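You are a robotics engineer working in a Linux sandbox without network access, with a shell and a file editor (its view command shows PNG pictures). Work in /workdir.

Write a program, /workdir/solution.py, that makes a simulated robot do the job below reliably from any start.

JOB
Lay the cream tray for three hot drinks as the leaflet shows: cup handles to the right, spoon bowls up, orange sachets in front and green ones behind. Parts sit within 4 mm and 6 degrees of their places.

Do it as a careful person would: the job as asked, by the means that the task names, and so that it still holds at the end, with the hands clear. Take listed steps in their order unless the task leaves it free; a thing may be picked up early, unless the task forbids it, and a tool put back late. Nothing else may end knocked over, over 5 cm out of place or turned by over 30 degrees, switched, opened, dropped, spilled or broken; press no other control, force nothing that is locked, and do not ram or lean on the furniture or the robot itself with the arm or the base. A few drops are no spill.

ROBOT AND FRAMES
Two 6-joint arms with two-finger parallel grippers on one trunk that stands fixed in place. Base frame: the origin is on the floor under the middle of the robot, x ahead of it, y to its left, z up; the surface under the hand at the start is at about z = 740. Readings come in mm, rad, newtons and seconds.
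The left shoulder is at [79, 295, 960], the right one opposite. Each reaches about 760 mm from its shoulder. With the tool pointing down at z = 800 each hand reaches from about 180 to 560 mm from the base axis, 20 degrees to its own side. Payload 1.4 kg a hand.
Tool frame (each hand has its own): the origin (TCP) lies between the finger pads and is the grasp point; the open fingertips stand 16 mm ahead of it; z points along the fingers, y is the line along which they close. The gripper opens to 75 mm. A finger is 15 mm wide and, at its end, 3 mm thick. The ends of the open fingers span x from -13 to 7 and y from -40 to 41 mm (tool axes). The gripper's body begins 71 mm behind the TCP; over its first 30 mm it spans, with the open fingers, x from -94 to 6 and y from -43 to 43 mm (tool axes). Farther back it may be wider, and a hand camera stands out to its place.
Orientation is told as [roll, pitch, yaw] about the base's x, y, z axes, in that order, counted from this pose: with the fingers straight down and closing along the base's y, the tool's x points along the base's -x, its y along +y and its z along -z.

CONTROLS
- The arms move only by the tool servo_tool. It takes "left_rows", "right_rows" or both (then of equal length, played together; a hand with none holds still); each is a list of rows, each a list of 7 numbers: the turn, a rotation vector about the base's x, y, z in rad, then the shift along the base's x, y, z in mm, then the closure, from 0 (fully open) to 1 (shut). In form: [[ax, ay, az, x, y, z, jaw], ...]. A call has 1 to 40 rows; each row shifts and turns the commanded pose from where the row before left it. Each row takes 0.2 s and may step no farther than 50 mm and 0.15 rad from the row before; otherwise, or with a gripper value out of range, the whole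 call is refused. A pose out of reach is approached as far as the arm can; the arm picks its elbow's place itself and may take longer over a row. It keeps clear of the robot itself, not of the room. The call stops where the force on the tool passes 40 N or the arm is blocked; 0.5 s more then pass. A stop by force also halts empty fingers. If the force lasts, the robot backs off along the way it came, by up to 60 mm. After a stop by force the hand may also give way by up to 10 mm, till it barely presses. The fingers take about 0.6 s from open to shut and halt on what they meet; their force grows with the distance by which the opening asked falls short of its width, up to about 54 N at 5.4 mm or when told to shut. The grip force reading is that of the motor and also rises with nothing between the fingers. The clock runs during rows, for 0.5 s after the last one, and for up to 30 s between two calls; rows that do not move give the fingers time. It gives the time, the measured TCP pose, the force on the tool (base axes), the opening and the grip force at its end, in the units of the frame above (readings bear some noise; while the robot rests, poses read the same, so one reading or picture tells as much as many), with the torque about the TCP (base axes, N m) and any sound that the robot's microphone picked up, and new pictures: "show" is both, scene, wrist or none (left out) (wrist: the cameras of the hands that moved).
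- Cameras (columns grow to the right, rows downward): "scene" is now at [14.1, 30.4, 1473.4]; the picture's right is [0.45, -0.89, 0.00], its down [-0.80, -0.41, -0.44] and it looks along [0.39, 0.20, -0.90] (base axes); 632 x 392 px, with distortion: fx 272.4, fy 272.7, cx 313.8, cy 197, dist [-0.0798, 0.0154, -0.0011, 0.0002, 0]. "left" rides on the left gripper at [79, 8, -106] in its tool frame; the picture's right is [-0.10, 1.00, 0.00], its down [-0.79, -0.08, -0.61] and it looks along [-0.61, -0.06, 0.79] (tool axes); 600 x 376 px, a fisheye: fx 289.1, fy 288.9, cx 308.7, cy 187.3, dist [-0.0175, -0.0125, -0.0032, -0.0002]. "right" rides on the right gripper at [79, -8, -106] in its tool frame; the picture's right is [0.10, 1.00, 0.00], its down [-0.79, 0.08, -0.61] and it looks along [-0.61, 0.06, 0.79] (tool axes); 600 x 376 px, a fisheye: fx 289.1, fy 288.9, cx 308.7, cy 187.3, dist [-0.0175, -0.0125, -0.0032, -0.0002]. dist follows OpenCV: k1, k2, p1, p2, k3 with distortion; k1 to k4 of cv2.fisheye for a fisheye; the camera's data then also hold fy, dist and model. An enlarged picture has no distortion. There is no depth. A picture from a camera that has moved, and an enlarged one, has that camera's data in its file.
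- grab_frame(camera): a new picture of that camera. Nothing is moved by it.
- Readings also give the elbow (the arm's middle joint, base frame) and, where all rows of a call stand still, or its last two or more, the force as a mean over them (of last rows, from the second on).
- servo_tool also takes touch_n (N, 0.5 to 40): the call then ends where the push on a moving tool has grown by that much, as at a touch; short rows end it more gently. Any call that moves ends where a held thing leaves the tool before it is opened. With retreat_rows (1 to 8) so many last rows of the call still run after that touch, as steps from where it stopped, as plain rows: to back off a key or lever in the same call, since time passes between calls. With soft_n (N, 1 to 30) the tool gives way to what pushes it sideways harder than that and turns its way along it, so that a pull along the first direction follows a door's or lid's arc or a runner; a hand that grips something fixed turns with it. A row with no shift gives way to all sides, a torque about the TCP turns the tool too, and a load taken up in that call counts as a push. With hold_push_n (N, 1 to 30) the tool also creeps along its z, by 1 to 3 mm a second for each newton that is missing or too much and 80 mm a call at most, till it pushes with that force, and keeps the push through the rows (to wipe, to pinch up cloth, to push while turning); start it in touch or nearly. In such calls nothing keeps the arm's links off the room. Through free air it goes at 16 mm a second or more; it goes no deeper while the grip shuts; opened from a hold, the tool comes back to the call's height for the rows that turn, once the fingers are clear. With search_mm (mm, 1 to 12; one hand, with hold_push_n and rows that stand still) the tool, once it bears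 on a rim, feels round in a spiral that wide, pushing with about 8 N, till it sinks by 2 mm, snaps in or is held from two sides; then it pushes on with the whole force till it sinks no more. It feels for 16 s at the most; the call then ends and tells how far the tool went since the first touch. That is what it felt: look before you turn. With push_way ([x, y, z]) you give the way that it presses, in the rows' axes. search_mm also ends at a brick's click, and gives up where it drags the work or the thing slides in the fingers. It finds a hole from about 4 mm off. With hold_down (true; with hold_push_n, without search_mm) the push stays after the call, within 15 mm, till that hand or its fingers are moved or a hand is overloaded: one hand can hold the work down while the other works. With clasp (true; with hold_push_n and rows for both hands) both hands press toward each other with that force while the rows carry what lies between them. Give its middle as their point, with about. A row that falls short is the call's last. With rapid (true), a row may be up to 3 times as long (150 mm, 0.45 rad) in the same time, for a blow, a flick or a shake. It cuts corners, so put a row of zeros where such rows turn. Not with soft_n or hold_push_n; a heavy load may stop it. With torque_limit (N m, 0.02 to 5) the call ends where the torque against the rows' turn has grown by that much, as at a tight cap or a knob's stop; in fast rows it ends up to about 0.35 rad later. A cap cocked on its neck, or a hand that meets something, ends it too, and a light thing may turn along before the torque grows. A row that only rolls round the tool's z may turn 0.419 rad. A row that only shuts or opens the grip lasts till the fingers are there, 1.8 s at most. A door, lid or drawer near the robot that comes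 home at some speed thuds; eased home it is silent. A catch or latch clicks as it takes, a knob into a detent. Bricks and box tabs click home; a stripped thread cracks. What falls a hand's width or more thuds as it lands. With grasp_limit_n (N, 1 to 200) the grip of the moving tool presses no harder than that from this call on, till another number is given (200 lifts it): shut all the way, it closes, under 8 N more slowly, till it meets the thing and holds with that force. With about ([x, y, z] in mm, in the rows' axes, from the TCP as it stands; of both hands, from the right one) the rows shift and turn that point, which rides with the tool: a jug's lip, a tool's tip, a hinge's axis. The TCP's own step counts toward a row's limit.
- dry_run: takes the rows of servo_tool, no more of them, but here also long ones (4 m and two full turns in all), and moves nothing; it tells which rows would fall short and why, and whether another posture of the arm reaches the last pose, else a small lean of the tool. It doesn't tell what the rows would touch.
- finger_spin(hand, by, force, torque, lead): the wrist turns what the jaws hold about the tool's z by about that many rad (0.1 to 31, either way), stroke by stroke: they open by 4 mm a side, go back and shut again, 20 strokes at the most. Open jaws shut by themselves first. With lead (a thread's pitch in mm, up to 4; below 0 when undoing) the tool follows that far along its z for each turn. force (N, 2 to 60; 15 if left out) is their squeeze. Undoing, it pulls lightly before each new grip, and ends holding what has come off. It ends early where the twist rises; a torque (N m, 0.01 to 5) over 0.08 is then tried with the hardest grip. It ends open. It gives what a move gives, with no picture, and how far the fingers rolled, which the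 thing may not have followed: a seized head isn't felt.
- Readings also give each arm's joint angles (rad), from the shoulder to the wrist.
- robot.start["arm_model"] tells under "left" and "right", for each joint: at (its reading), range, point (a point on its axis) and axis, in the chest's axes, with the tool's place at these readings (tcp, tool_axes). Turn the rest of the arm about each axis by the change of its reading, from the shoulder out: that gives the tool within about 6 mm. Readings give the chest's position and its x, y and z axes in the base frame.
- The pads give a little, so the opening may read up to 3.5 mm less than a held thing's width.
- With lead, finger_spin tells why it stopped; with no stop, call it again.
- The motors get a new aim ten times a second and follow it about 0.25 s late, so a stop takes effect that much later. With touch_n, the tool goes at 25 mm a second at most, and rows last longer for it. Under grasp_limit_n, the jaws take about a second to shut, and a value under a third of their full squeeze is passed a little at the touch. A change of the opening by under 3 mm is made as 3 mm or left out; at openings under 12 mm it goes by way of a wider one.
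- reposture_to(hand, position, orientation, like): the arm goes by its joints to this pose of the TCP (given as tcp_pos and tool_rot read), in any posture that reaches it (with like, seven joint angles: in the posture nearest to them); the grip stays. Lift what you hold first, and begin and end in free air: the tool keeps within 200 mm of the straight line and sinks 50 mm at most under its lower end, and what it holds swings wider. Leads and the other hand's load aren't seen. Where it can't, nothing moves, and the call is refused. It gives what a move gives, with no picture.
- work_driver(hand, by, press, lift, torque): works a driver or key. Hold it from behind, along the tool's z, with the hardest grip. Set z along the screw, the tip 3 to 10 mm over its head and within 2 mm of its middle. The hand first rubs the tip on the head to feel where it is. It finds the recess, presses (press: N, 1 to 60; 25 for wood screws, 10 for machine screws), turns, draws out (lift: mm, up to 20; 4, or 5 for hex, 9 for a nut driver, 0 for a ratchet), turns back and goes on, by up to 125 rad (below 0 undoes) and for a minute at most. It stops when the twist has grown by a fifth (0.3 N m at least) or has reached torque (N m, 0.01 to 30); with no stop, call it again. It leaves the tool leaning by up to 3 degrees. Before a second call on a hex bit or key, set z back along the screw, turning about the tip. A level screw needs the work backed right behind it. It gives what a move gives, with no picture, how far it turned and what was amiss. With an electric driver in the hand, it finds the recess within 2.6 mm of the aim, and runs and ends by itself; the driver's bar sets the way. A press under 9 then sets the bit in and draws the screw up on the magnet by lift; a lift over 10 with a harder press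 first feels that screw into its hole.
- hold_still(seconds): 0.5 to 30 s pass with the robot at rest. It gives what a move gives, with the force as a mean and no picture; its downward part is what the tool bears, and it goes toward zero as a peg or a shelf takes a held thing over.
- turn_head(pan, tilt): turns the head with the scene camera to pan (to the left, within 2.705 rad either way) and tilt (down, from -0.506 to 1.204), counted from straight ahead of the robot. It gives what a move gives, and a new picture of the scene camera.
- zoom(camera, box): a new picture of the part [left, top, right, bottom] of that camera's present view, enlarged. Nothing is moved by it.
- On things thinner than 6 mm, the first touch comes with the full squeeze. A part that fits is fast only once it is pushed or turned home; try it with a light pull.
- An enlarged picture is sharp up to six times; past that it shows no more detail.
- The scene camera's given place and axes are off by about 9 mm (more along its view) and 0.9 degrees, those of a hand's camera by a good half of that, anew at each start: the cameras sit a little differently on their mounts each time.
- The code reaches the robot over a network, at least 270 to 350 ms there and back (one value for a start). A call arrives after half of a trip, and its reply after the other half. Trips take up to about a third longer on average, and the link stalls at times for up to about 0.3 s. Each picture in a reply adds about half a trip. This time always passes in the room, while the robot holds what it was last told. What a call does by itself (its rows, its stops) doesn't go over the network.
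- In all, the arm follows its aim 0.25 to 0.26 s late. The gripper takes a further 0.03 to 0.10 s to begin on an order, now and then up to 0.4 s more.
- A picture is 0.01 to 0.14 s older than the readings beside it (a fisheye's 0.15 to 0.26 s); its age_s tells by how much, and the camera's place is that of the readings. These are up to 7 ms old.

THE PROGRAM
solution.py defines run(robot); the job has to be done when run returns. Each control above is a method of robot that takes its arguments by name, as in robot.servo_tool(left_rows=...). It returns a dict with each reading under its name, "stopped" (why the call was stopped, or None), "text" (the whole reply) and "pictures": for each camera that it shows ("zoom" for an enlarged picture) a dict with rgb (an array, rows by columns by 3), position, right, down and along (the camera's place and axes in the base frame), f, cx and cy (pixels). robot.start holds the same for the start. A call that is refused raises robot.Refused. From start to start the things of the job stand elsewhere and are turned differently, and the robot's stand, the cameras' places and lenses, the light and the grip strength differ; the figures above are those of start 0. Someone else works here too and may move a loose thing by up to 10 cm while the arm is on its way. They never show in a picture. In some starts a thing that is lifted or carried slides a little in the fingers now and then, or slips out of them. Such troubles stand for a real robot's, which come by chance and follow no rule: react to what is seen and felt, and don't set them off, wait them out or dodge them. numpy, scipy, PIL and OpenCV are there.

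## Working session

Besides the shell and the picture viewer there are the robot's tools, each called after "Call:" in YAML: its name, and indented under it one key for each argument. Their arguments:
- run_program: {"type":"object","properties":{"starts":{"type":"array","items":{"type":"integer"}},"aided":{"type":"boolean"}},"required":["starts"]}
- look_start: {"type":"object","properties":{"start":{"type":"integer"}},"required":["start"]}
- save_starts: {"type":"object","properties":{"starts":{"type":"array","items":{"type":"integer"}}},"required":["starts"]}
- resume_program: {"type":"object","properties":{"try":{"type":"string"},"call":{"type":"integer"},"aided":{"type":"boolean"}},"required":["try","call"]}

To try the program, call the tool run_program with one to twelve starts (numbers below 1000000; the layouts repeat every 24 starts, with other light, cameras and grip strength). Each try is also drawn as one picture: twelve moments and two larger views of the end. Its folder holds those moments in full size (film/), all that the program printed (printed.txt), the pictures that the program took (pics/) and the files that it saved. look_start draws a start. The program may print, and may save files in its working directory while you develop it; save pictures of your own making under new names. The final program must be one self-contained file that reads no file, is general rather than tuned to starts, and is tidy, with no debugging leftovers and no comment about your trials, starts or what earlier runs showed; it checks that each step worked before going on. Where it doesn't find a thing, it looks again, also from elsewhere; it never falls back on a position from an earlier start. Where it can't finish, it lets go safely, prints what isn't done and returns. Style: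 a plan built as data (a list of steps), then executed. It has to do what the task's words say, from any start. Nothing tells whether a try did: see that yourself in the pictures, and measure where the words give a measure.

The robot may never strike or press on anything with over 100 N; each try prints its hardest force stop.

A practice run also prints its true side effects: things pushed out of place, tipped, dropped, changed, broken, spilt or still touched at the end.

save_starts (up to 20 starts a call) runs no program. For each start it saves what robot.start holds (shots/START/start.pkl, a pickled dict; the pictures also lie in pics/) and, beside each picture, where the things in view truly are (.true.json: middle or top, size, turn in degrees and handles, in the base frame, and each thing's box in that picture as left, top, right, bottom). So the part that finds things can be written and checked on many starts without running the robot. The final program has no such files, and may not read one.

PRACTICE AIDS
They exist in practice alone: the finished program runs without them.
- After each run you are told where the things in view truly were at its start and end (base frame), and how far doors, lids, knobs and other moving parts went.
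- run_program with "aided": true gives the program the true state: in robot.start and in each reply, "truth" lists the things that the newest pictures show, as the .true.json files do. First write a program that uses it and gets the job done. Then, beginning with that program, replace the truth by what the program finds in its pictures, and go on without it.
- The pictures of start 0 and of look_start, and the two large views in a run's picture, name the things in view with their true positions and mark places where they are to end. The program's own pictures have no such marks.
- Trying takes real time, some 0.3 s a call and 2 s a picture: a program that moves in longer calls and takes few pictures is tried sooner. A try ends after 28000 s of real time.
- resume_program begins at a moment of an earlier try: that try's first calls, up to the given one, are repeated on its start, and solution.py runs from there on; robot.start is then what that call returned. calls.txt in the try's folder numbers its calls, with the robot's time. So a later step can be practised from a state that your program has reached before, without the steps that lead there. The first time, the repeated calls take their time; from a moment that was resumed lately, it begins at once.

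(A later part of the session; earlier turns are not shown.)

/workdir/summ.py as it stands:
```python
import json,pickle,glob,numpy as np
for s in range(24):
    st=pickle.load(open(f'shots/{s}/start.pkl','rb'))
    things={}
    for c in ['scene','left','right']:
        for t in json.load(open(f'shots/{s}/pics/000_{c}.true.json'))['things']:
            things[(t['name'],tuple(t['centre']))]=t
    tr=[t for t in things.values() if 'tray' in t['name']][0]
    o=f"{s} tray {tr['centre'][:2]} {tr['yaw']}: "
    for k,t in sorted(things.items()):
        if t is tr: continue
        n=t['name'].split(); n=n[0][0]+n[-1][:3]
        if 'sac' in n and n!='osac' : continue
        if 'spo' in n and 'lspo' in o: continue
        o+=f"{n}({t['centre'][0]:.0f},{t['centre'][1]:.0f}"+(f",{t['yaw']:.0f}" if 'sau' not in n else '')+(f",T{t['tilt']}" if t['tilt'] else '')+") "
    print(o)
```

```bash
cd /workdir; for r in 034_start128 034_start150 033_start143; do echo "== $r"; grep -n -B22 -A3 'slipped' runs/$r/log.txt | cut -c1-200 | head -40; done
```

```text
== 034_start128
83-doubts
84-===== spoon 1 call 200 clock 385.5 cpu 38
85-route spoon 28.7 right False True
86-L039 c203 cam[0.9 -0.3 -0.0 -0.0 -0.1 -0.0] sspo 0.90/62 [-0.1 -0.1 0.0 0.2 0.1 2.2] ssta 0.93/119 [-0.2 0.1 0.1 -0.0 0.0 -0.0] tray 0.20/2
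87-L040 c205 cam[-0.1 -0.1 0.1 -0.0 -0.0 0.0] sspo 0.95/20 [0.0 -0.0 -0.0 0.1 0.2 -0.4] ssta 0.95/55 [0.1 0.2 0.0 -0.0 0.0 -0.0] tray 0.00/0
88-  approach [-1.3  0.9  0.5  0.1  0.0  0.2]
89-L041 c212 cam[0.2 -0.0 0.0 -0.0 -0.0 -0.0] sspo 0.78/18 [-0.1 0.0 -0.0 -0.1 -0.1 -0.4] ssta 0.97/39 [-0.3 0.1 0.0 0.0 -0.0 0.1] tray 0.00/0
90-  at [-0.8  0.3 -0.1 -0.1  0.6 -0.8] [-0.1 -0.3  0.7]
91-  width 3.0
92-L042 c220 cam[-0.1 0.0 0.0 0.0 0.0 -0.0] sspo 0.94/18 [0.1 0.1 0.1 0.3 -0.2 0.6] tray 0.00/0
93-  meeting 8.04
94-L043 c223 cam[1.6 0.3 0.6 -0.1 -0.1 -0.3] sspo 0.90/61 [0.4 0.1 2.8 0.1 -0.4 1.1] tray 0.96/816
95-L044 c226 cam[0.7 0.3 -0.5 0.1 -0.0 0.0] sspo 0.87/70 [0.5 0.4 0.0 0.1 -0.3 0.1] tray 0.97/528
96-L045 c229 cam[0.2 -0.1 -0.1 0.0 0.0 0.0] sspo 0.91/70 [0.0 0.1 0.1 -0.1 -0.1 0.0] tray 0.97/496
97-  approach [ 2.1  0.3 -0.4  0.2  0.1  0.6]
98-L046 c237 cam[0.3 -0.0 -0.1 -0.0 0.0 -0.0] sspo 0.78/23 [-0.0 -0.0 0.0 -0.0 -0.0 0.9] tray 0.96/280
99-  at [-0.1 -0.1  0.0  0.2 -0.0  2.0] [-0.7  1.1  0.3]
100-  width 4.8
101-  released 24.0
102-L047 c249 cam[-0.1 0.2 -0.1 -0.0 0.0 -0.0] sspo 0.98/41 [-0.4 0.2 -1.1 -0.2 0.3 -0.6] tray 0.95/397
103-  put cost 2.84 [2.8 inf inf inf]
104-  SOUND 251 heard: thud
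105:TROUBLE Trouble('the spoon slipped from the left hand') call 251 carry_out:2464 put:2152 travel:1970 swing:358 follow:352 play_rows:330 check_grip:316
106-doubts
107-FOUND spoon False [    0.0     0.0 -3000.0] 0.0 [539.2  63.3 893.2]
108-===== spoon 2 call 262 clock 506.3 cpu 44
== 034_start150
152-collect 3
153-doubts gcup 0.59/131
154-===== spoon 1 call 387 clock 744.2 cpu 60
155-route spoon 21.1 right True True
156-L072 c390 cam[0.3 0.6 0.1 0.0 -0.0 0.0] sspo 0.83/71 [-0.2 -0.1 -0.0 0.0 0.3 1.2] ssta 0.99/134 [-0.1 -0.1 0.0 0.0 0.0 -0.1] tray 0.00/0
157-L073 c392 cam[0.1 -0.3 0.1 -0.0 -0.0 -0.0] sspo 0.79/28 [-0.1 -0.0 -0.0 -0.0 0.1 1.0] ssta 0.98/64 [-0.0 0.4 0.1 -0.0 -0.0 0.0] tray 0.00/0
158-  approach [ 0.4  1.6 -1.1  0.3  0.3  1.2]
159-L074 c399 cam[-0.1 -0.0 -0.2 -0.0 0.0 0.0] sspo 0.92/26 [0.0 -0.0 0.0 -0.0 0.0 0.9] ssta 0.98/59 [-0.0 -0.0 -0.0 -0.0 -0.0 0.1] tray 0.00/0
160-  at [ 0.5  0.3  1.4  0.0 -0.7  2.3] [ 2.5 -1.7 -0.8]
161-  width 3.0
162-L075 c407 cam[0.1 0.1 0.1 0.0 0.0 -0.0] sspo 0.95/22 [0.1 0.1 -0.2 0.2 0.0 0.1] tray 0.80/25
163-  meeting 14.47
164-L076 c410 cam[-0.1 -0.2 -0.7 -0.2 -0.0 -0.1] sspo 0.84/70 [-1.0 0.0 0.2 0.1 -0.0 0.3] tray 0.93/1070
165-L077 c413 cam[0.3 0.1 -0.1 0.0 -0.0 0.0] sspo 0.87/99 [0.5 0.8 2.6 0.1 0.0 0.2] tray 0.99/433
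166-L078 c416 cam[-0.0 -0.0 0.0 -0.0 0.0 -0.0] sspo 0.90/96 [0.2 0.3 0.1 0.1 0.0 0.4] tray 0.98/433
167-  approach [ 0.5  1.0 -3.5  0.4  1.0  1.2]
168-L079 c423 cam[-0.1 -0.0 0.0 -0.0 0.0 0.0] sspo 0.90/50 [0.1 0.0 -0.0 -0.0 -0.0 -0.5] tray 0.00/0
169-  at [ 0.3 -0.3  0.5  0.3  0.8  1.2] [-2.1  2.0  0.4]
170-  width 4.6
171-  released 24.0
172-L080 c434 cam[0.1 0.1 0.1 -0.0 -0.0 0.0] sspo 0.88/93 [-0.1 0.1 -0.6 0.0 -0.4 -0.7] tray 0.96/485
173-  put cost 12.96 [21.9 24.1 13.0 13.5]
174:TROUBLE Trouble('the spoon slipped from the left hand') call 436 carry_out:2464 put:2152 travel:1970 swing:358 follow:352 play_rows:330 check_grip:316
175-doubts gcup 0.60/131
176-  sought at spoon [487.9 329.8 756.8] 0.64
177-  sought at spoon [487.9 329.8 756.8] 0.39
== 033_start143
132-measure L055 spoon 0.87/30 #0 0.87 mine 63.7 131.2 68.6 -115.1 0.5 TRUE 63.0 131.0 69.0 244.0 1.0
133-doubts
134-===== spoon 1 call 332 clock 662.9 cpu 66
135-route spoon 19.8 right True True
136-L056 c335 cam[0.4 0.5 0.1 -0.0 -0.0 0.0] sspo 0.94/67 [-0.1 -0.0 -0.0 0.1 0.2 0.1] ssta 0.96/131 [-0.1 -0.6 -0.1 0.0 0.0 -0.2] tray 0.95/21
137-L057 c337 cam[0.1 -0.5 0.2 -0.1 0.0 -0.1] sspo 0.93/27 [-0.1 0.1 -0.0 0.1 0.0 0.2] ssta 0.97/64 [-0.0 0.7 0.0 -0.0 -0.0 0.1] tray 0.00/0
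138-  approach [ 0.1  2.4 -1.1  0.1  0.2  0.2]
139-L058 c344 cam[-0.1 -0.2 0.1 -0.0 -0.0 -0.1] sspo 0.90/20 [-0.0 0.1 -0.0 -0.1 0.1 0.2] ssta 0.98/58 [0.0 0.1 -0.1 0.0 0.0 0.1] tray 0.00/0
140-  at [ 0.1  0.2 -0.3  0.2  0.0  0.5] [ 0.4 -0.6  0.9]
141-  width 3.0
142-L059 c352 cam[0.1 0.1 0.0 -0.0 -0.0 -0.0] sspo 0.79/19 [-0.1 -0.1 0.1 -0.1 0.7 -0.3] tray 0.00/0
143-  meeting 14.57
144-L060 c355 cam[-0.5 0.2 -0.2 0.0 -0.1 -0.1] sspo 0.90/79 [-0.9 0.1 2.2 -0.2 0.4 0.2] tray 0.99/536
145-L061 c358 cam[0.0 0.0 0.1 -0.0 0.0 0.0] sspo 0.94/106 [-0.2 0.5 -0.7 0.1 -0.1 -0.1] tray 0.98/180
146-L062 c361 cam[0.3 0.0 -0.0 0.0 -0.0 0.0] sspo 0.92/106 [-0.4 -0.0 0.2 -0.2 0.2 -0.1] tray 1.00/175
147-  approach [-1.3 -0.3 -0.7  0.1  0.9  0.3]
148-L063 c369 cam[0.2 0.0 -0.0 -0.0 -0.0 0.0] sspo 0.81/47 [-0.1 0.0 0.1 0.1 -0.2 0.1] tray 0.00/0
149-  at [-0.1  0.3  1.2  0.5  0.2  1.4] [ 1.5 -1.3  0.4]
150-  width 4.6
151-  released 24.0
152-L064 c382 cam[-0.0 0.1 -0.1 0.0 -0.0 -0.0] sspo 0.94/104 [0.7 0.0 -0.1 -0.1 0.2 -0.4] tray 1.00/113
153-  put cost 13.18 [13.2  inf  inf  inf]
154:TROUBLE Trouble('the spoon slipped from the left hand') call 384 carry_out:2457 put:2147 travel:1966 swing:358 follow:352 play_rows:330 check_grip:316
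155-doubts
156-FOUND spoon False [    0.0     0.0 -3000.0] 0.0 [501.6 225.1 829.8]
157-===== spoon 2 call 395 clock 785.9 cpu 73
```

```bash
cd /workdir; python3 dev/ss.py '034_start109' 2>/dev/null| cut -c1-200; cat runs/034_start128/printed.txt | tail -20 | cut -c1-300
```

```text
start109 
  hl2.0 H-3/-3 
  sr44.9SH B:+88 H-2/-2 b[1.4/0.8 y+88/+88 t1/2] 
  sl16.7 B:-4 H+0/+0 b[5.9/5.5 y-3/-4 t4/6] 
  sl12.2 B:+2 H+1/+1 b[5.6/4.5 y+3/+1 t3/4] 
  sr45.7SH R:-90 H+0/+1 r[2.3/3.8 y-89/-89 t2/2] 
  sl14.9 R:-2 H-3/-3 r[1.1/1.8 y-1/-1 t1/1] 
  sr20.1H L:-4 H-2/-2 l[1.7/2.0 y-4/-2 t1/2] 
  sl1.4 R:+0 H+0/-1 r[2.8/3.8 y+1/-1 t2/2] 
  sl27.4 B:-1 H+2/+0 b[6.8/5.3 y+0/+1 t4/5] 
  sl17.7 B:-0 H+1/+1 b[6.4/5.5 y+0/+0 t4/6] 
  sl18.9 B:-1 H-0/+2 b[6.4/4.5 y-1/+1 t4/6] 
  sl22.0 B:+0 H+1/+2 b[6.6/4.5 y+0/+0 t4/6] 
  sl23.1 B:-3 H+2/+3 b[5.7/4.9 y-1/-1 t4/5] 
  sl21.2 B:+4 H+3/+3 b[5.9/4.9 y+4/+3 t4/6] 
  sl23.2 B:-3 H+3/+3 b[5.9/4.9 y-1/+1 t4/6] 
  sl5.1 R:+3 H+2/+3 r[1.5/2.0 y+3/+2 t1/0] 
  sl6.7 L:+1 H+2/+3 l[2.6/3.3 y+2/+2 t0/0] 
  hl2.7 H-0/+2 
  sl27.4 R:+1 H+0/+2 r[1.6/1.4 y+1/+1 t1/0] 
  hl4.3 H+1/+2 
  sl35.0 B:-3 H-0/+1 b[5.2/4.3 y-3/-2 t3/5] 
  sl33.7 B:-3 H-0/+1 b[6.2/5.3 y-3/+0 t4/6] 
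  sl37.8 B:-2 H-1/+1 b[6.3/5.3 y-2/-1 t4/5] 
  sl34.1 B:-1 H-1/+0 b[5.9/5.3 y-2/-2 t3/5] 
  sl37.5 B:-4 H-4/-1 b[5.7/4.4 y-5/-3 t4/5] 
  sl6.3 L:-4 H-3/-3 l[3.0/1.7 y-3/-4 t2/3] 
  sl46.8 B:-5 H-4/-3 b[5.9/4.6 y-5/-5 t4/6] 
  sl13.3 R:-3 H-3/-3 r[1.2/1.8 y-4/+1 t2/3] 
  sl0.6 L:-6 H-4/-3 l[0.9/2.5 y-4/-4 t1/0] 
  sl3.3 L:-6 H-4/-3 l[2.0/2.9 y-5/-4 t1/1] 
  sl0.5 R:-4 H-4/-3 r[2.1/3.0 y-4/-5 t2/2] 
  sl41.3 B:-2 H-2/-2 b[5.8/5.3 y+1/-2 t4/5] 
  sl39.3 B:-1 H-0/-1 b[6.2/4.5 y-1/-2 t4/5] 
  sl9.7 L:-4 H-3/-3 l[2.2/3.8 y-3/-3 t0/0]
B 33 [-0.6 -0.9 -0.8 -0.6] [2.5 1.  0.7 0.6]
R 30 [ 0.8  0.1  0.6 -0.2] [1.6 0.6 0.6 0.4]
L 28 [ 0.1  0.1 -0.1 -1.1] [1.9 0.9 0.9 0.6]
Not done: spoon on the holder
Not done: spoon on the holder
Not done: spoon on the holder
hhol 1.1/2.8; sspo 2.2/2.8; <the spoon slipped from the left hand>; <FOUND spoon False>; sspo 0.4/0.7; <FOUND spoon False>; sspo 0.5/2.4; <FOUND spoon False>; <the spoon cannot be found>; <FOUND spoon False>; <the spoon cannot be found>; <FOUND spoon False>; <the spoon cannot be found>; <FOUND spoon
```

```bash
cd /workdir; ls runs/034_start128 | grep -v '^look' | head -30; sed -n 245,256p runs/034_start128/calls.txt | cut -c1-300; cat dev/mm.py; grep -l slipped runs/*/log.txt | while read f; do echo $f $(grep -m3 slipped $f | cut -c1-160); done
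```

```text
c01.pkl
c02.pkl
c03.pkl
calls.txt
end.pkl
film
film.png
forces.npy
log.txt
pics
printed.txt
solution.py
survey.pkl
v01.pkl
v02.pkl
v03.pkl
245 472.3 s servo_tool
246 473.9 s servo_tool
247 475.5 s servo_tool
248 475.8 s zoom
249 477.0 s servo_tool
250 482.9 s servo_tool
251 488.1 s servo_tool
252 489.1 s servo_tool
253 490.8 s servo_tool
254 492.4 s servo_tool
255 494.1 s servo_tool
256 495.8 s servo_tool
import sys,cv2,glob,numpy as np
# mm.py cols  run:name[:x0,y0,x1,y1[:scale]] ...
cols=int(sys.argv[1]);ims=[];run=box=None;s=1
for a in sys.argv[2:]:
    p=a.split(':')
    if p[0]: run=glob.glob(f'/workdir/runs/{p[0]}')[0]
    if len(p)>2: box=list(map(int,p[2].split(','))) if p[2] else None
    if len(p)>3: s=float(p[3])
    n=p[1];f=f'{run}/pics/{n}.png' if '_' in n else f'{run}/{n}' if '.' in n else f'{run}/look{n if n[-1] in "abcd" else n+"a"}.jpg'
    im=cv2.imread(f)
    if '_' in n: im=(255*(im/255.)**.75).astype(np.uint8)
    if box: im=im[box[1]:box[3],box[0]:box[2]]
    im=cv2.resize(im,None,fx=s,fy=s,interpolation=cv2.INTER_AREA if s<1 else cv2.INTER_CUBIC);cv2.putText(im,n,(4,16),0,.55,(0,255,0),1);ims.append(im)
H=max(i.shape[0] for i in ims);W=max(i.shape[1] for i in ims)
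M=np.zeros((H*((len(ims)+cols-1)//cols),W*cols,3),np.uint8)
for k,i in enumerate(ims): M[k//cols*H:k//cols*H+i.shape[0],k%cols*W:k%cols*W+i.shape[1]]=i
f=min(1,1500/M.shape[1]);cv2.imwrite('/workdir/m.png',cv2.resize(M,None,fx=f,fy=f,interpolation=cv2.INTER_AREA))
runs/024_start53/log.txt TROUBLE Trouble('the spoon slipped from the left hand') call 1235 carry_out:2258 put:2035 descend:2029 settle:368 creep:363 follow:340 play_rows:319 check_grip:
runs/028_start70/log.txt TROUBLE Trouble('the holder slipped from the left hand') call 68 carry_out:2312 put:2062 travel:1896 swing:351 follow:346 play_rows:324 check_grip:310
runs/029_start28/log.txt TROUBLE Trouble('the yellow lid slipped from the left hand') call 1258 carry_out:2319 put:2069 travel:1903 swing:355 follow:350 play_rows:328 check_grip:314
runs/029_start45/log.txt TROUBLE Trouble('the holder slipped from the left hand') call 444 carry_out:2317 pick:2001 creep:373 follow:350 play_rows:328 check_grip:314
runs/029_start53/log.txt TROUBLE Trouble('the holder slipped from the left hand') call 510 carry_out:2317 pick:2001 creep:373 follow:350 play_rows:328 check_grip:314
runs/031_start103/log.txt TROUBLE Trouble('the holder slipped from the left hand') call 477 carry_out:2350 pick:2023 creep:374 follow:351 play_rows:329 check_grip:315 TROUBLE Trouble('the white lid slipped from the left hand') call 1046 carry_out:2350 pick:2023 creep:374 follow:351 play_rows:329 check_grip:315
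runs/031_start104/log.txt TROUBLE Trouble('the yellow jar slipped from the right hand') call 1126 carry_out:2352 put:2094 travel:1924 swing:356 follow:351 play_rows:329 check_grip:315
runs/032_start103/log.txt TROUBLE Trouble('the orange sachet slipped from the left hand') call 201 carry_out:2364 put:2091 travel:1921 swing:357 follow:351 play_rows:329 check_grip:315
runs/032_start104/log.txt TROUBLE Trouble('the holder slipped from the left hand') call 561 carry_out:2364 put:2091 travel:1921 swing:357 follow:351 play_rows:329 check_grip:315
runs/032_start128/log.txt TROUBLE Trouble('the yellow jar slipped from the right hand') call 977 carry_out:2364 put:2091 travel:1921 swing:357 follow:351 play_rows:329 check_grip:315
runs/033_start143/log.txt TROUBLE Trouble('the spoon slipped from the left hand') call 384 carry_out:2457 put:2147 travel:1966 swing:358 follow:352 play_rows:330 check_grip:316
runs/034_start128/log.txt TROUBLE Trouble('the spoon slipped from the left hand') call 251 carry_out:2464 put:2152 travel:1970 swing:358 follow:352 play_rows:330 check_grip:316
runs/034_start150/log.txt TROUBLE Trouble('the spoon slipped from the left hand') call 436 carry_out:2464 put:2152 travel:1970 swing:358 follow:352 play_rows:330 check_grip:316
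```

```bash
cd /workdir; awk '/===== spoon/{n++} n>=2&&n<=3 || n>=8&&n<=9' runs/034_start109/log.txt | cut -c1-190 | grep -v '^doubts' | head -130
```

```text
===== spoon 2 call 195 clock 372.9 cpu 39
route spoon 16.7 left True False
L038 c198 cam[-0.3 -0.6 0.2 -0.0 -0.0 -0.0] sspo 0.91/57 [0.0 0.0 -0.0 -0.1 0.2 -0.0] hhol 0.72/380 [0.1 0.1 -0.1 0.0 0.0 -0.4] tray 0.94/629
L039! c200 cam[-0.1 -0.2 0.1 0.0 -0.0 -0.0] sspo 0.93/29 [-0.0 0.0 -0.0 0.1 -0.1 -0.3] hhol 0.63/206 [0.0 0.2 -0.1 0.0 0.0 0.1] tray 0.94/256
  approach [-3.3  0.6 -1.0  0.1  0.7 -0.5]
L040 c207 cam[-0.4 0.5 -0.1 0.0 -0.0 -0.0] sspo 0.90/30 [-0.0 -0.1 -0.0 -0.1 -0.0 -0.8] hhol 0.71/209 [0.0 -0.2 0.1 -0.0 0.0 -0.6] tray 0.92/258
  at [-0.4 -0.8  0.1 -0.2  0.9 -2.0] [-3.4 -1.4 -0.7]
  width 4.4
L041 c218 cam[0.4 0.2 0.2 0.0 -0.0 0.0] sspo 0.93/44 [0.2 -0.2 0.0 0.2 0.2 -0.2] tray 0.89/254
  put cost 14.63 [ inf  inf  inf 14.6]
L042 c221 cam[-0.0 0.2 0.0 0.1 0.0 0.0] hhol 0.69/390 [-0.8 0.3 0.2 -0.0 -0.0 1.2] sspo 0.84/74 [0.5 -0.2 -0.4 -0.2 0.1 -0.5] tray 0.96/663
  lower 82.0 [-1.9 -3.0 -3.8 -0.9  0.6 -0.2] [ 0.7 -0.6 -0.4] mine 70.9 149.1 40.5 -1.9 0.0 TRUE 70.0 149.0 40.0 -1.0 0.0
L043 c227 cam[-0.1 -0.2 0.2 -0.0 0.0 0.0] sspo 0.78/67 [-0.4 -0.2 -0.6 0.0 -0.3 -0.6] tray 0.96/711
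  lower 59.8 [ 0.6  1.6 -0.8  0.3  0.1  0.9] [-1.9  0.6 -0.3] mine 70.6 149.1 40.6 -1.3 0.0 TRUE 70.0 149.0 40.0 -1.0 0.0
  at rim [-0.5 -0.0  0.8  0.3 -0.2  0.8]
L044 c244 cam[-0.3 -0.1 -0.5 0.1 -0.1 -0.0] sspo 0.81/16 [0.2 -0.1 -0.0 -0.1 0.1 -0.3] tray 0.89/328
  lower 0 [-0.7  0.1 -1.6  0.4  1.2  1.9] [ 2.2 -0.7 -0.6] mine 70.6 149.2 40.6 -0.8 0.0 TRUE 70.0 150.0 40.0 0.0 0.0
  released -22.0
L045! c253 cam[-0.6 -0.2 0.1 -0.1 0.1 -0.0] sspo 0.80/55 [0.3 -0.2 -0.1 -0.3 -4.1 -1.5] tray 0.92/733
placed spoon 4.1/5.3 mine 85.4 149.5 68.3 -3.7 4.1 TRUE 86.0 150.0 69.0 -4.0 6.0
measure L046 holder 0.79/175 #1 0.75 mine 70.5 149.5 40.6 0.5 0.0 TRUE 70.0 150.0 40.0 0.0 0.0
measure L046 spoon 0.72/29 #0 0.72 mine 85.4 149.4 68.4 -3.0 4.1 TRUE 86.0 150.0 69.0 -4.0 6.0
L047! c257 cam[-0.1 -0.2 0.0 -0.0 0.0 -0.0] tray 0.96/137
L048! c260 cam[-0.2 0.2 -0.2 0.0 0.0 -0.0] tray 0.96/170
L049 c263 cam[0.0 0.4 0.2 0.1 0.0 0.0] tray 0.90/263
L050 c266 cam[-0.2 -0.3 -0.0 -0.1 -0.0 -0.0] tray 0.90/326
L051! c269 cam[-0.0 0.1 -0.1 0.0 -0.0 0.0] tray 0.94/95
collect 2
===== spoon 3 call 274 clock 517.1 cpu 44
route spoon 12.2 left True False
L052! c277 cam[-0.3 -0.8 0.1 -0.1 0.0 -0.1] sspo 0.76/51 [0.1 -0.0 -0.0 0.1 0.2 -0.1] hhol 0.65/372 [0.0 0.1 0.0 0.0 -0.0 -0.6] tray 0.96/493
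L053! c279 cam[0.0 0.2 -0.0 0.0 -0.0 -0.0] sspo 0.84/19 [-0.0 -0.0 0.0 -0.0 -0.0 0.4] hhol 0.57/198 [0.1 -0.0 -0.0 0.0 -0.0 -0.6] tray 0.95/155
  approach [-3.1 -1.2 -0.1 -0.0  0.8 -0.4]
L054! c286 cam[-0.3 0.9 -0.0 0.0 -0.0 0.0] sspo 0.75/24 [-0.0 0.0 0.0 -0.1 0.0 0.4] hhol 0.60/193 [0.1 -0.3 -0.0 0.0 0.0 0.2] tray 0.94/161
  at [-0.2  0.2 -0.7 -0.0  0.9  0.4] [-2.7  0.2 -0.2]
  width 4.6
L055 c296 cam[-0.0 -0.2 0.0 -0.0 0.0 -0.0] sspo 0.89/28 [0.3 0.1 0.2 -0.6 2.2 -0.0] tray 0.95/158
  put cost 9.39 [ inf  inf 33.2  9.4]
L056! c299 cam[0.0 0.5 0.0 0.1 0.0 0.0] hhol 0.64/391 [-0.1 0.1 -0.0 -0.0 -0.0 1.0] sspo 0.80/64 [-0.7 0.0 -0.4 0.0 0.0 0.1] tray 0.97/461
  lower 82.0 [ 3.1 -3.3  0.6 -1.8  0.0  1.2] [ 3.3  0.9 -0.2] mine 70.6 149.4 40.5 0.5 0.0 TRUE 70.0 149.0 40.0 0.0 0.0
L057 c305 cam[0.3 -0.4 -0.0 -0.0 -0.0 0.0] sspo 0.85/60 [0.2 0.1 -0.2 -0.4 0.4 -0.2] tray 0.96/481
  lower 59.8 [-0.6  1.8  0.2  0.6 -0.0 -0.6] [-2.7 -0.3 -0.2] mine 70.6 149.4 40.6 0.3 0.0 TRUE 70.0 149.0 40.0 0.0 0.0
  at rim [-0.4 -0.2  0.4  0.7 -0.3 -0.8]
L058! c322 cam[-0.1 -0.7 -0.6 -0.0 -0.0 0.0] sspo 0.70/9 [0.2 -0.0 0.1 0.2 0.2 -0.2] tray 0.97/160
  lower 0 [-1.0  1.1 -0.1  1.3  1.4 -2.1] [ 3.8 -0.4  1.1] mine 70.7 149.5 40.8 -0.7 0.0 TRUE 70.0 150.0 40.0 1.0 0.0
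  released 4.0
L059 c328 cam[-1.1 0.3 -0.1 0.0 0.1 -0.0] sspo 0.74/42 [-0.2 -0.0 -0.0 -0.6 -2.4 -0.3] tray 0.94/498
placed spoon 2.9/3.1 mine 86.9 150.7 68.5 2.5 2.5 TRUE 87.0 150.0 69.0 1.0 4.0
measure L060 holder 0.77/173 #0 0.77 mine 70.5 149.8 40.6 1.2 0.0 TRUE 70.0 150.0 40.0 1.0 0.0
measure L060 spoon 0.76/29 #0 0.76 mine 86.0 150.5 68.5 2.9 3.1 TRUE 87.0 150.0 69.0 1.0 4.0
L061! c332 cam[0.1 -0.0 -0.0 0.0 -0.0 -0.1] tray 0.96/140
L062! c335 cam[-0.0 0.5 -0.2 0.1 0.0 -0.0] tray 0.96/171
L063 c338 cam[0.1 0.4 0.0 0.1 0.0 0.0] tray 0.90/259
L064 c341 cam[0.0 -0.4 -0.1 -0.0 -0.0 -0.0] tray 0.91/333
L065! c344 cam[0.0 0.1 -0.1 0.0 -0.0 0.0] tray 0.92/96
collect 3
===== spoon 1 call 706 clock 1323.6 cpu 88
route spoon 27.4 left True False
L132! c709 cam[-0.2 0.1 0.0 0.0 -0.0 0.0] sspo 0.61/49 [-0.1 0.0 0.0 -0.1 -0.1 -0.9] hhol 0.75/253 [0.0 -0.0 0.0 -0.0 0.0 -0.4] tray 0.95/738
L133 c711 cam[-0.4 0.1 0.1 0.0 0.0 0.0] sspo 0.78/27 [-0.0 -0.0 -0.0 -0.0 0.2 -1.5] hhol 0.73/120 [0.3 -0.1 0.0 -0.0 -0.0 -0.7] tray 0.93/384
  approach [-2.4 -1.6 -1.1  0.4  0.9 -2.0]
L134! c719 cam[-0.8 0.1 -0.0 0.0 0.0 -0.0] sspo 0.62/21 [-0.0 0.0 0.0 -0.0 -0.1 -1.1] hhol 0.60/126 [0.3 0.1 0.1 0.0 0.0 0.1] tray 0.83/366
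  at [-0.1  0.6  0.2  0.3  1.1 -2.3] [-4.1 -0.1 -0.7]
  width 4.6
L135 c731 cam[0.4 -0.4 0.2 -0.0 0.1 -0.0] sspo 0.91/45 [0.1 -0.3 -0.2 0.6 1.0 -0.4] tray 0.93/402
  put cost 11.37 [ inf  inf 19.1 11.4]
L136 c734 cam[0.1 0.3 -0.3 0.0 -0.0 0.1] hhol 0.67/261 [-0.2 -0.1 0.2 0.0 -0.0 0.3] sspo 0.87/77 [0.3 -0.2 -0.1 -0.2 -0.1 -1.0] tray 0.95/684
  lower 82.0 [ 3.6  1.3  2.3  0.9 -0.7 -1.1] [2.9 0.7 0.2] mine 70.7 148.1 40.9 2.1 0.0 TRUE 70.0 148.0 40.0 -1.0 0.0
L137 c740 cam[-0.0 -0.3 0.1 0.0 0.0 -0.0] sspo 0.81/63 [-0.6 -0.2 -0.4 -0.0 0.0 -0.7] tray 0.96/679
  lower 59.8 [ 1.0  1.0 -1.1  0.0  0.0  0.4] [-1.3  0.9  0.4] mine 70.6 148.2 40.8 1.7 0.0 TRUE 70.0 148.0 40.0 -1.0 0.0
  at rim [ 0.1  0.2  0.3 -0.1  0.0  0.5]
L138 c756 cam[0.2 -0.2 -0.6 0.1 -0.1 -0.0] sspo 0.83/18 [-0.0 -0.3 -0.2 0.4 0.1 -0.6] tray 0.85/312
  lower 0 [ 0.4 -0.4 -1.0 -0.3  0.8  0.9] [ 0.4 -1.1 -1.2] mine 70.3 148.4 40.8 1.5 0.0 TRUE 69.0 149.0 40.0 0.0 1.0
  released 4.0
L139! c762 cam[-1.6 -0.0 -0.1 -0.0 0.1 -0.0] sspo 0.47/38 [-0.3 0.2 -0.0 -1.7 -1.8 -0.5] tray 0.90/712
placed spoon 3.1/2.9 mine 87.4 151.4 68.8 -0.7 2.5 TRUE 86.0 149.0 69.0 1.0 5.0
measure L140 holder 0.67/119 #0 0.67 mine 70.0 149.1 40.9 1.6 0.0 TRUE 70.0 149.0 40.0 0.0 0.0
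measure L140 spoon 0.79/19 #0 0.79 mine 84.5 149.4 68.7 0.1 3.8 TRUE 86.0 149.0 69.0 1.0 5.0
measure L140 spoon 1.00/29 #0 1.00 mine 59.9 133.1 68.9 -119.2 0.9 TRUE 59.0 133.0 69.0 240.0 1.0
measure L140 spoon 0.88/25 #3 0.56 mine 57.7 168.3 68.7 120.4 3.9 TRUE 58.0 169.0 69.0 123.0 4.0
L141! c766 cam[0.2 -0.4 -0.0 -0.0 -0.0 -0.0] tray 0.96/146
L142! c769 cam[-0.1 0.3 -0.1 0.0 0.0 -0.0] tray 0.94/183
L143 c772 cam[0.0 0.2 -0.0 0.0 -0.0 -0.0] tray 0.91/288
L144 c775 cam[-0.0 0.0 -0.0 0.0 0.0 0.0] tray 0.92/350
L145! c778 cam[0.2 0.1 -0.0 0.0 -0.0 0.0] tray 0.93/104
collect 8
===== spoon 4 call 783 clock 1464.3 cpu 96
route spoon 17.7 left True False
L146 c786 cam[-0.1 -0.7 -0.2 -0.0 -0.0 -0.0] sspo 0.83/42 [0.1 -0.0 -0.0 0.1 0.3 0.1] hhol 0.67/253 [0.1 -0.2 0.0 -0.0 0.0 -0.7] tray 0.97/475
L147! c788 cam[-0.3 -0.2 0.2 -0.0 0.0 -0.0] sspo 0.81/21 [0.1 -0.0 -0.0 0.1 0.1 0.6] hhol 0.53/133 [0.1 -0.0 -0.0 -0.0 0.0 -0.6] tray 0.94/142
  approach [-2.0  0.7 -1.0  0.2  0.9 -0.2]
L148! c795 cam[-0.3 0.3 -0.0 0.0 -0.0 -0.1] sspo 0.77/26 [-0.1 -0.0 0.0 0.0 -0.1 0.8] hhol 0.60/120 [0.3 -0.2 0.0 0.0 0.0 -0.3] tray 0.92/141
  at [-0.1 -0.6  0.2 -0.1  0.9 -0.1] [-0.3 -0.3 -0.2]
  width 4.6
L149 c807 cam[0.3 0.3 -0.1 0.0 -0.0 -0.0] sspo 0.95/37 [0.3 0.0 0.2 -0.2 1.2 0.2] tray 0.97/105
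  put cost 11.17 [ inf  inf  inf 11.2]
L150! c810 cam[-0.1 0.3 0.0 -0.0 0.0 -0.0] hhol 0.63/260 [-0.0 0.2 -0.0 0.0 -0.0 0.1] sspo 0.83/64 [-0.6 -0.0 0.1 -0.1 0.5 0.1] tray 0.97/421
  lower 82.0 [ 3.5  2.8  2.1 -0.0 -0.4  0.3] [2.9 0.5 0.9] mine 70.3 149.0 40.9 0.1 0.0 TRUE 70.0 150.0 40.0 1.0 0.0
L151 c816 cam[0.2 0.0 -0.0 -0.0 -0.0 0.0] sspo 0.79/58 [-0.1 -0.0 -0.1 -0.1 0.2 0.2] tray 0.97/433
  lower 59.8 [-0.5 -0.2  0.4 -0.2 -0.0  0.2] [-2.1  0.6 -1.0] mine 70.2 149.0 40.9 0.2 0.0 TRUE 70.0 150.0 40.0 1.0 0.0
  at rim [-1.5  0.0 -0.2 -0.1 -0.0  0.2]
L152 c836 cam[0.6 0.6 -0.4 0.0 -0.0 0.0] sspo 0.73/11 [-0.1 0.0 -0.0 -0.0 -0.2 -0.0] tray 0.93/135
  lower 0 [-0.8 -0.9 -0.9 -0.7  1.1  0.5] [ 0.0  0.2 -1.0] mine 70.0 149.0 41.0 0.7 0.0 TRUE 69.0 149.0 41.0 1.0 1.0
  released -22.0
L153! c845 cam[-0.9 -0.1 -0.1 0.0 0.0 -0.0] sspo 0.77/43 [0.6 -0.2 -0.1 0.2 -4.2 -0.7] tray 0.97/475
placed spoon 3.9/4.4 mine 85.5 149.2 68.7 -0.4 4.2 TRUE 86.0 150.0 69.0 0.0 6.0
measure L154 holder 0.75/122 #0 0.75 mine 70.1 149.0 40.9 1.3 0.0 TRUE 70.0 149.0 40.0 1.0 0.0
measure L154 spoon 0.84/19 #0 0.84 mine 84.9 149.3 68.6 0.0 4.5 TRUE 86.0 150.0 69.0 0.0 6.0
measure L154 spoon 1.00/29 #0 1.00 mine 60.7 132.6 69.1 -120.7 0.7 TRUE 60.0 133.0 69.0 240.0 0.0
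measure L154 spoon 0.96/27 #0 0.96 mine 57.2 168.5 68.8 125.3 4.4 TRUE 57.0 169.0 69.0 127.0 5.0
L155! c849 cam[0.1 -0.1 0.0 0.0 -0.0 -0.1] tray 0.96/139
L156! c852 cam[-0.0 0.0 -0.1 0.0 0.0 -0.0] tray 0.95/179
L157 c855 cam[0.0 0.1 -0.0 0.0 -0.0 0.0] tray 0.91/283
L158 c858 cam[-0.0 -0.2 -0.1 -0.0 -0.0 -0.0] tray 0.92/357
L159! c861 cam[-0.0 0.4 -0.1 0.0 -0.0 0.0] tray 0.96/101
collect 9
```

```bash
cd /workdir; for f in $(grep -l slipped runs/*/log.txt); do echo "== $f"; grep -A12 slipped $f | grep -E 'slipped|FOUND' | cut -c1-130 | sed 's/call.*//' | head -4; done; python3 summ.py 2>/dev/null | head -30 | cut -c1-260
```

```text
== runs/024_start53/log.txt
TROUBLE Trouble('the spoon slipped from the left hand') 
FOUND spoon True [487.3 343.7 745.7] 1.87 [498.4 383.9 752.8]
== runs/028_start70/log.txt
TROUBLE Trouble('the holder slipped from the left hand') 
FOUND holder True [607.9 428.8 747.4] 25.56 [588.9 378.0 785.7]
== runs/029_start28/log.txt
TROUBLE Trouble('the yellow lid slipped from the left hand') 
FOUND yellow lid True [419.8   2.5 746.8] 7.98 [441.9   8.0 833.9]
== runs/029_start45/log.txt
TROUBLE Trouble('the holder slipped from the left hand') 
FOUND holder True [730.7 609.2 742.1] 0.0 [721.9 604.2 748.0]
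== runs/029_start53/log.txt
TROUBLE Trouble('the holder slipped from the left hand') 
FOUND holder True [518.4 746.6 743.0] 0.0 [522.7 741.1 765.6]
== runs/031_start103/log.txt
TROUBLE Trouble('the holder slipped from the left hand') 
FOUND holder True [540.3 735.0 749.3] 0.0 [539.6 742.4 773.4]
TROUBLE Trouble('the white lid slipped from the left hand') 
FOUND white lid True [223.0 352.8 746.3] 0.0 [219.9 349.9 777.4]
== runs/031_start104/log.txt
TROUBLE Trouble('the yellow jar slipped from the right hand') 
FOUND yellow jar False [    0.0     0.0 -3000.0] 0.0 [ 490.7 -348.5  901.5]
== runs/032_start103/log.txt
TROUBLE Trouble('the orange sachet slipped from the left hand') 
FOUND orange sachet False [    0.0     0.0 -3000.0] 0.0 [449.6 278.9 867.6]
== runs/032_start104/log.txt
TROUBLE Trouble('the holder slipped from the left hand') 
FOUND holder True [615.6 530.7 744.8] 0.0 [609.6 479.7 867.6]
== runs/032_start128/log.txt
TROUBLE Trouble('the yellow jar slipped from the right hand') 
FOUND yellow jar True [495.5 -48.9 749.4] 26.89 [488.9 -50.5 828.9]
== runs/033_start143/log.txt
TROUBLE Trouble('the spoon slipped from the left hand') 
FOUND spoon False [    0.0     0.0 -3000.0] 0.0 [501.6 225.1 829.8]
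FOUND spoon False [    0.0     0.0 -3000.0] 0.0 [501.6 225.1 829.8]
FOUND spoon False [    0.0     0.0 -3000.0] 0.0 [501.6 225.1 829.8]
== runs/034_start128/log.txt
TROUBLE Trouble('the spoon slipped from the left hand') 
FOUND spoon False [    0.0     0.0 -3000.0] 0.0 [539.2  63.3 893.2]
== runs/034_start150/log.txt
TROUBLE Trouble('the spoon slipped from the left hand') 
FOUND spoon True [488.6 329.3 756.8] 1.62 [436.8 274.3 826.0]
0 tray [420.0, 270.0] -90.0: bcup(267,0,10) bsau(265,555) gcup(266,-118,-15) gsau(498,553) lspo(443,-162,-90) osac(525,-77,-90) rcup(366,5,60) rsau(387,739,T15) shol(594,785,174) 
1 tray [466.0, 186.0] -90.0: bcup(313,-84,10) bsau(277,480) gcup(313,-202,-15) gsau(531,476) lspo(490,-246,-90) osac(571,-161,-90) rcup(412,-79,60) rsau(413,623) shol(703,494,71) 
2 tray [420.0, 220.0] -90.0: bcup(267,-50,10) bsau(265,505) gcup(279,-177,-128) gsau(551,527) lspo(443,-212,-90) osac(525,-127,-90) rcup(366,-45,60) rsau(360,615) shol(494,659,171) 
3 tray [420.0, 220.0] -90.0: bcup(267,-50,10) bsau(246,532) gcup(267,-168,-15) gsau(485,510) lspo(444,-212,-90) osac(525,-127,-90) rcup(366,-45,60) rsau(351,688,T16) shol(691,535,108) 
4 tray [470.0, 170.0] -90.0: bcup(317,-100,10) bsau(300,469) gcup(341,-207,0) gsau(650,670) lspo(493,-262,-90) osac(575,-177,-90) rcup(416,-95,60) rsau(479,497) shol(712,491,-28) 
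5 tray [416.0, 235.0] -91.0: bcup(260,-33,9) bsau(265,522) gcup(258,-151,-16) gsau(584,574,T10) lspo(435,-197,-91) osac(517,-113,-91) rcup(359,-29,59) rsau(367,676) shol(528,743,164) 
6 tray [420.0, 170.0] -90.0: bcup(267,-100,10) bsau(265,455) gcup(267,-218,-15) gsau(485,460) lspo(444,-262,-90) osac(525,-177,-90) rcup(366,-95,60) rsau(245,668,T3) shol(654,546,-131) 
7 tray [416.0, 301.0] -91.0: bcup(260,32,9) bsau(264,587) gcup(259,-86,-16) gsau(484,590) lspo(435,-131,-91) osac(518,-47,-91) rcup(359,37,59) rsau(379,788,T10) shol(550,744,-39) 
8 tray [412.0, 152.0] -90.0: bcup(260,-118,10) bsau(257,437) gcup(284,-245,50) gsau(453,488) lspo(437,-280,-90) osac(518,-195,-90) rcup(359,-113,60) rsau(366,695) shol(651,488,13) 
9 tray [420.0, 220.0] -90.0: bcup(267,-50,10) bsau(265,505) gcup(267,-168,-15) gsau(485,510) lspo(444,-212,-90) osac(525,-127,-90) rcup(366,-45,60) rsau(367,684,T18) shol(607,672,114) 
10 tray [470.0, 170.0] -90.0: bcup(317,-100,10) bsau(315,455) gcup(317,-218,-15) gsau(535,460) lspo(494,-262,-90) osac(575,-177,-90) rcup(416,-95,60) rsau(428,639,T15) shol(721,486,-98) 
11 tray [420.0, 170.0] -90.0: bcup(267,-100,10) bsau(265,455) gcup(253,-238,-28) gsau(676,500) lspo(443,-262,-90) osac(525,-177,-90) rcup(366,-95,60) rsau(360,565) shol(485,722,-66) 
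12 tray [470.0, 170.0] -90.0: bcup(317,-100,10) bsau(364,454) gcup(330,-225,-36) gsau(708,490) lspo(493,-262,-90) osac(575,-177,-90) rcup(416,-95,60) rsau(432,674) shol(620,695,16) 
13 tray [470.0, 120.0] -90.0: bcup(317,-150,10) bsau(315,405) gcup(317,-268,-15) gsau(715,419) lspo(494,-312,-90) osac(575,-227,-90) rcup(416,-145,60) rsau(410,515) shol(533,592,5,T14) 
14 tray [470.0, 141.0] -90.0: bcup(316,-129,10) bsau(315,426) gcup(316,-247,-15) gsau(535,431) lspo(493,-291,-90) osac(574,-206,-90) rcup(415,-124,60) rsau(414,591) shol(664,544,55) 
15 tray [420.0, 270.0] -90.0: bcup(267,0,10) bsau(265,555) gcup(263,-137,-69) gsau(485,560) lspo(444,-162,-90) osac(525,-77,-90) rcup(366,5,60) rsau(388,711) shol(588,730,-1,T9) 
16 tray [418.0, 208.0] -90.0: bcup(266,-62,10) bsau(282,497) gcup(266,-180,-15) gsau(469,487) lspo(443,-224,-90) osac(524,-138,-90) rcup(365,-57,60) rsau(364,655) shol(582,608,97,T10) 
17 tray [420.0, 270.0] -90.0: bcup(267,0,10) bsau(265,555) gcup(266,-118,-15) gsau(569,580,T15) lspo(444,-162,-90) osac(525,-77,-90) rcup(366,5,60) rsau(365,715) shol(501,717,-171) 
18 tray [420.0, 120.0] -90.0: bcup(267,-150,10) bsau(287,421) gcup(266,-268,-15) gsau(485,410) lspo(443,-312,-90) osac(525,-227,-90) rcup(366,-145,60) rsau(383,589,T15) shol(534,628,-21) 
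19 tray [468.0, 241.0] -89.0: bcup(318,-31,11) bsau(311,524) gcup(319,-149,-14) gsau(502,512) lspo(496,-191,-89) osac(577,-105,-89) rcup(417,-25,61) rsau(480,780) shol(700,599,-65) 
20 tray [420.0, 170.0] -90.0: bcup(267,-100,10) bsau(265,455) gcup(267,-218,-15) gsau(570,451,T14) lspo(444,-262,-90,T1) osac(525,-177,-90) rcup(366,-95,60) rsau(371,596) shol(557,622,-111) 
21 tray [420.0, 270.0] -90.0: bcup(267,0,10) bsau(265,555) gcup(266,-118,-15) gsau(485,560) lspo(444,-162,-90) osac(525,-77,-90) rcup(366,5,60) rsau(360,665) shol(726,599,44) 
22 tray [470.0, 133.0] -90.0: bcup(316,-136,10) bsau(374,422) gcup(315,-255,-15) gsau(536,423) lspo(492,-299,-90) osac(574,-214,-90) rcup(415,-132,60) rsau(380,605,T14) shol(625,537,69,T13) 
23 tray [470.0, 220.0] -90.0: bcup(317,-50,10) bsau(315,505) gcup(287,-181,-94) gsau(578,554) lspo(493,-212,-90) osac(575,-127,-90) rcup(416,-45,60) rsau(410,615) shol(473,733,-7) 
```

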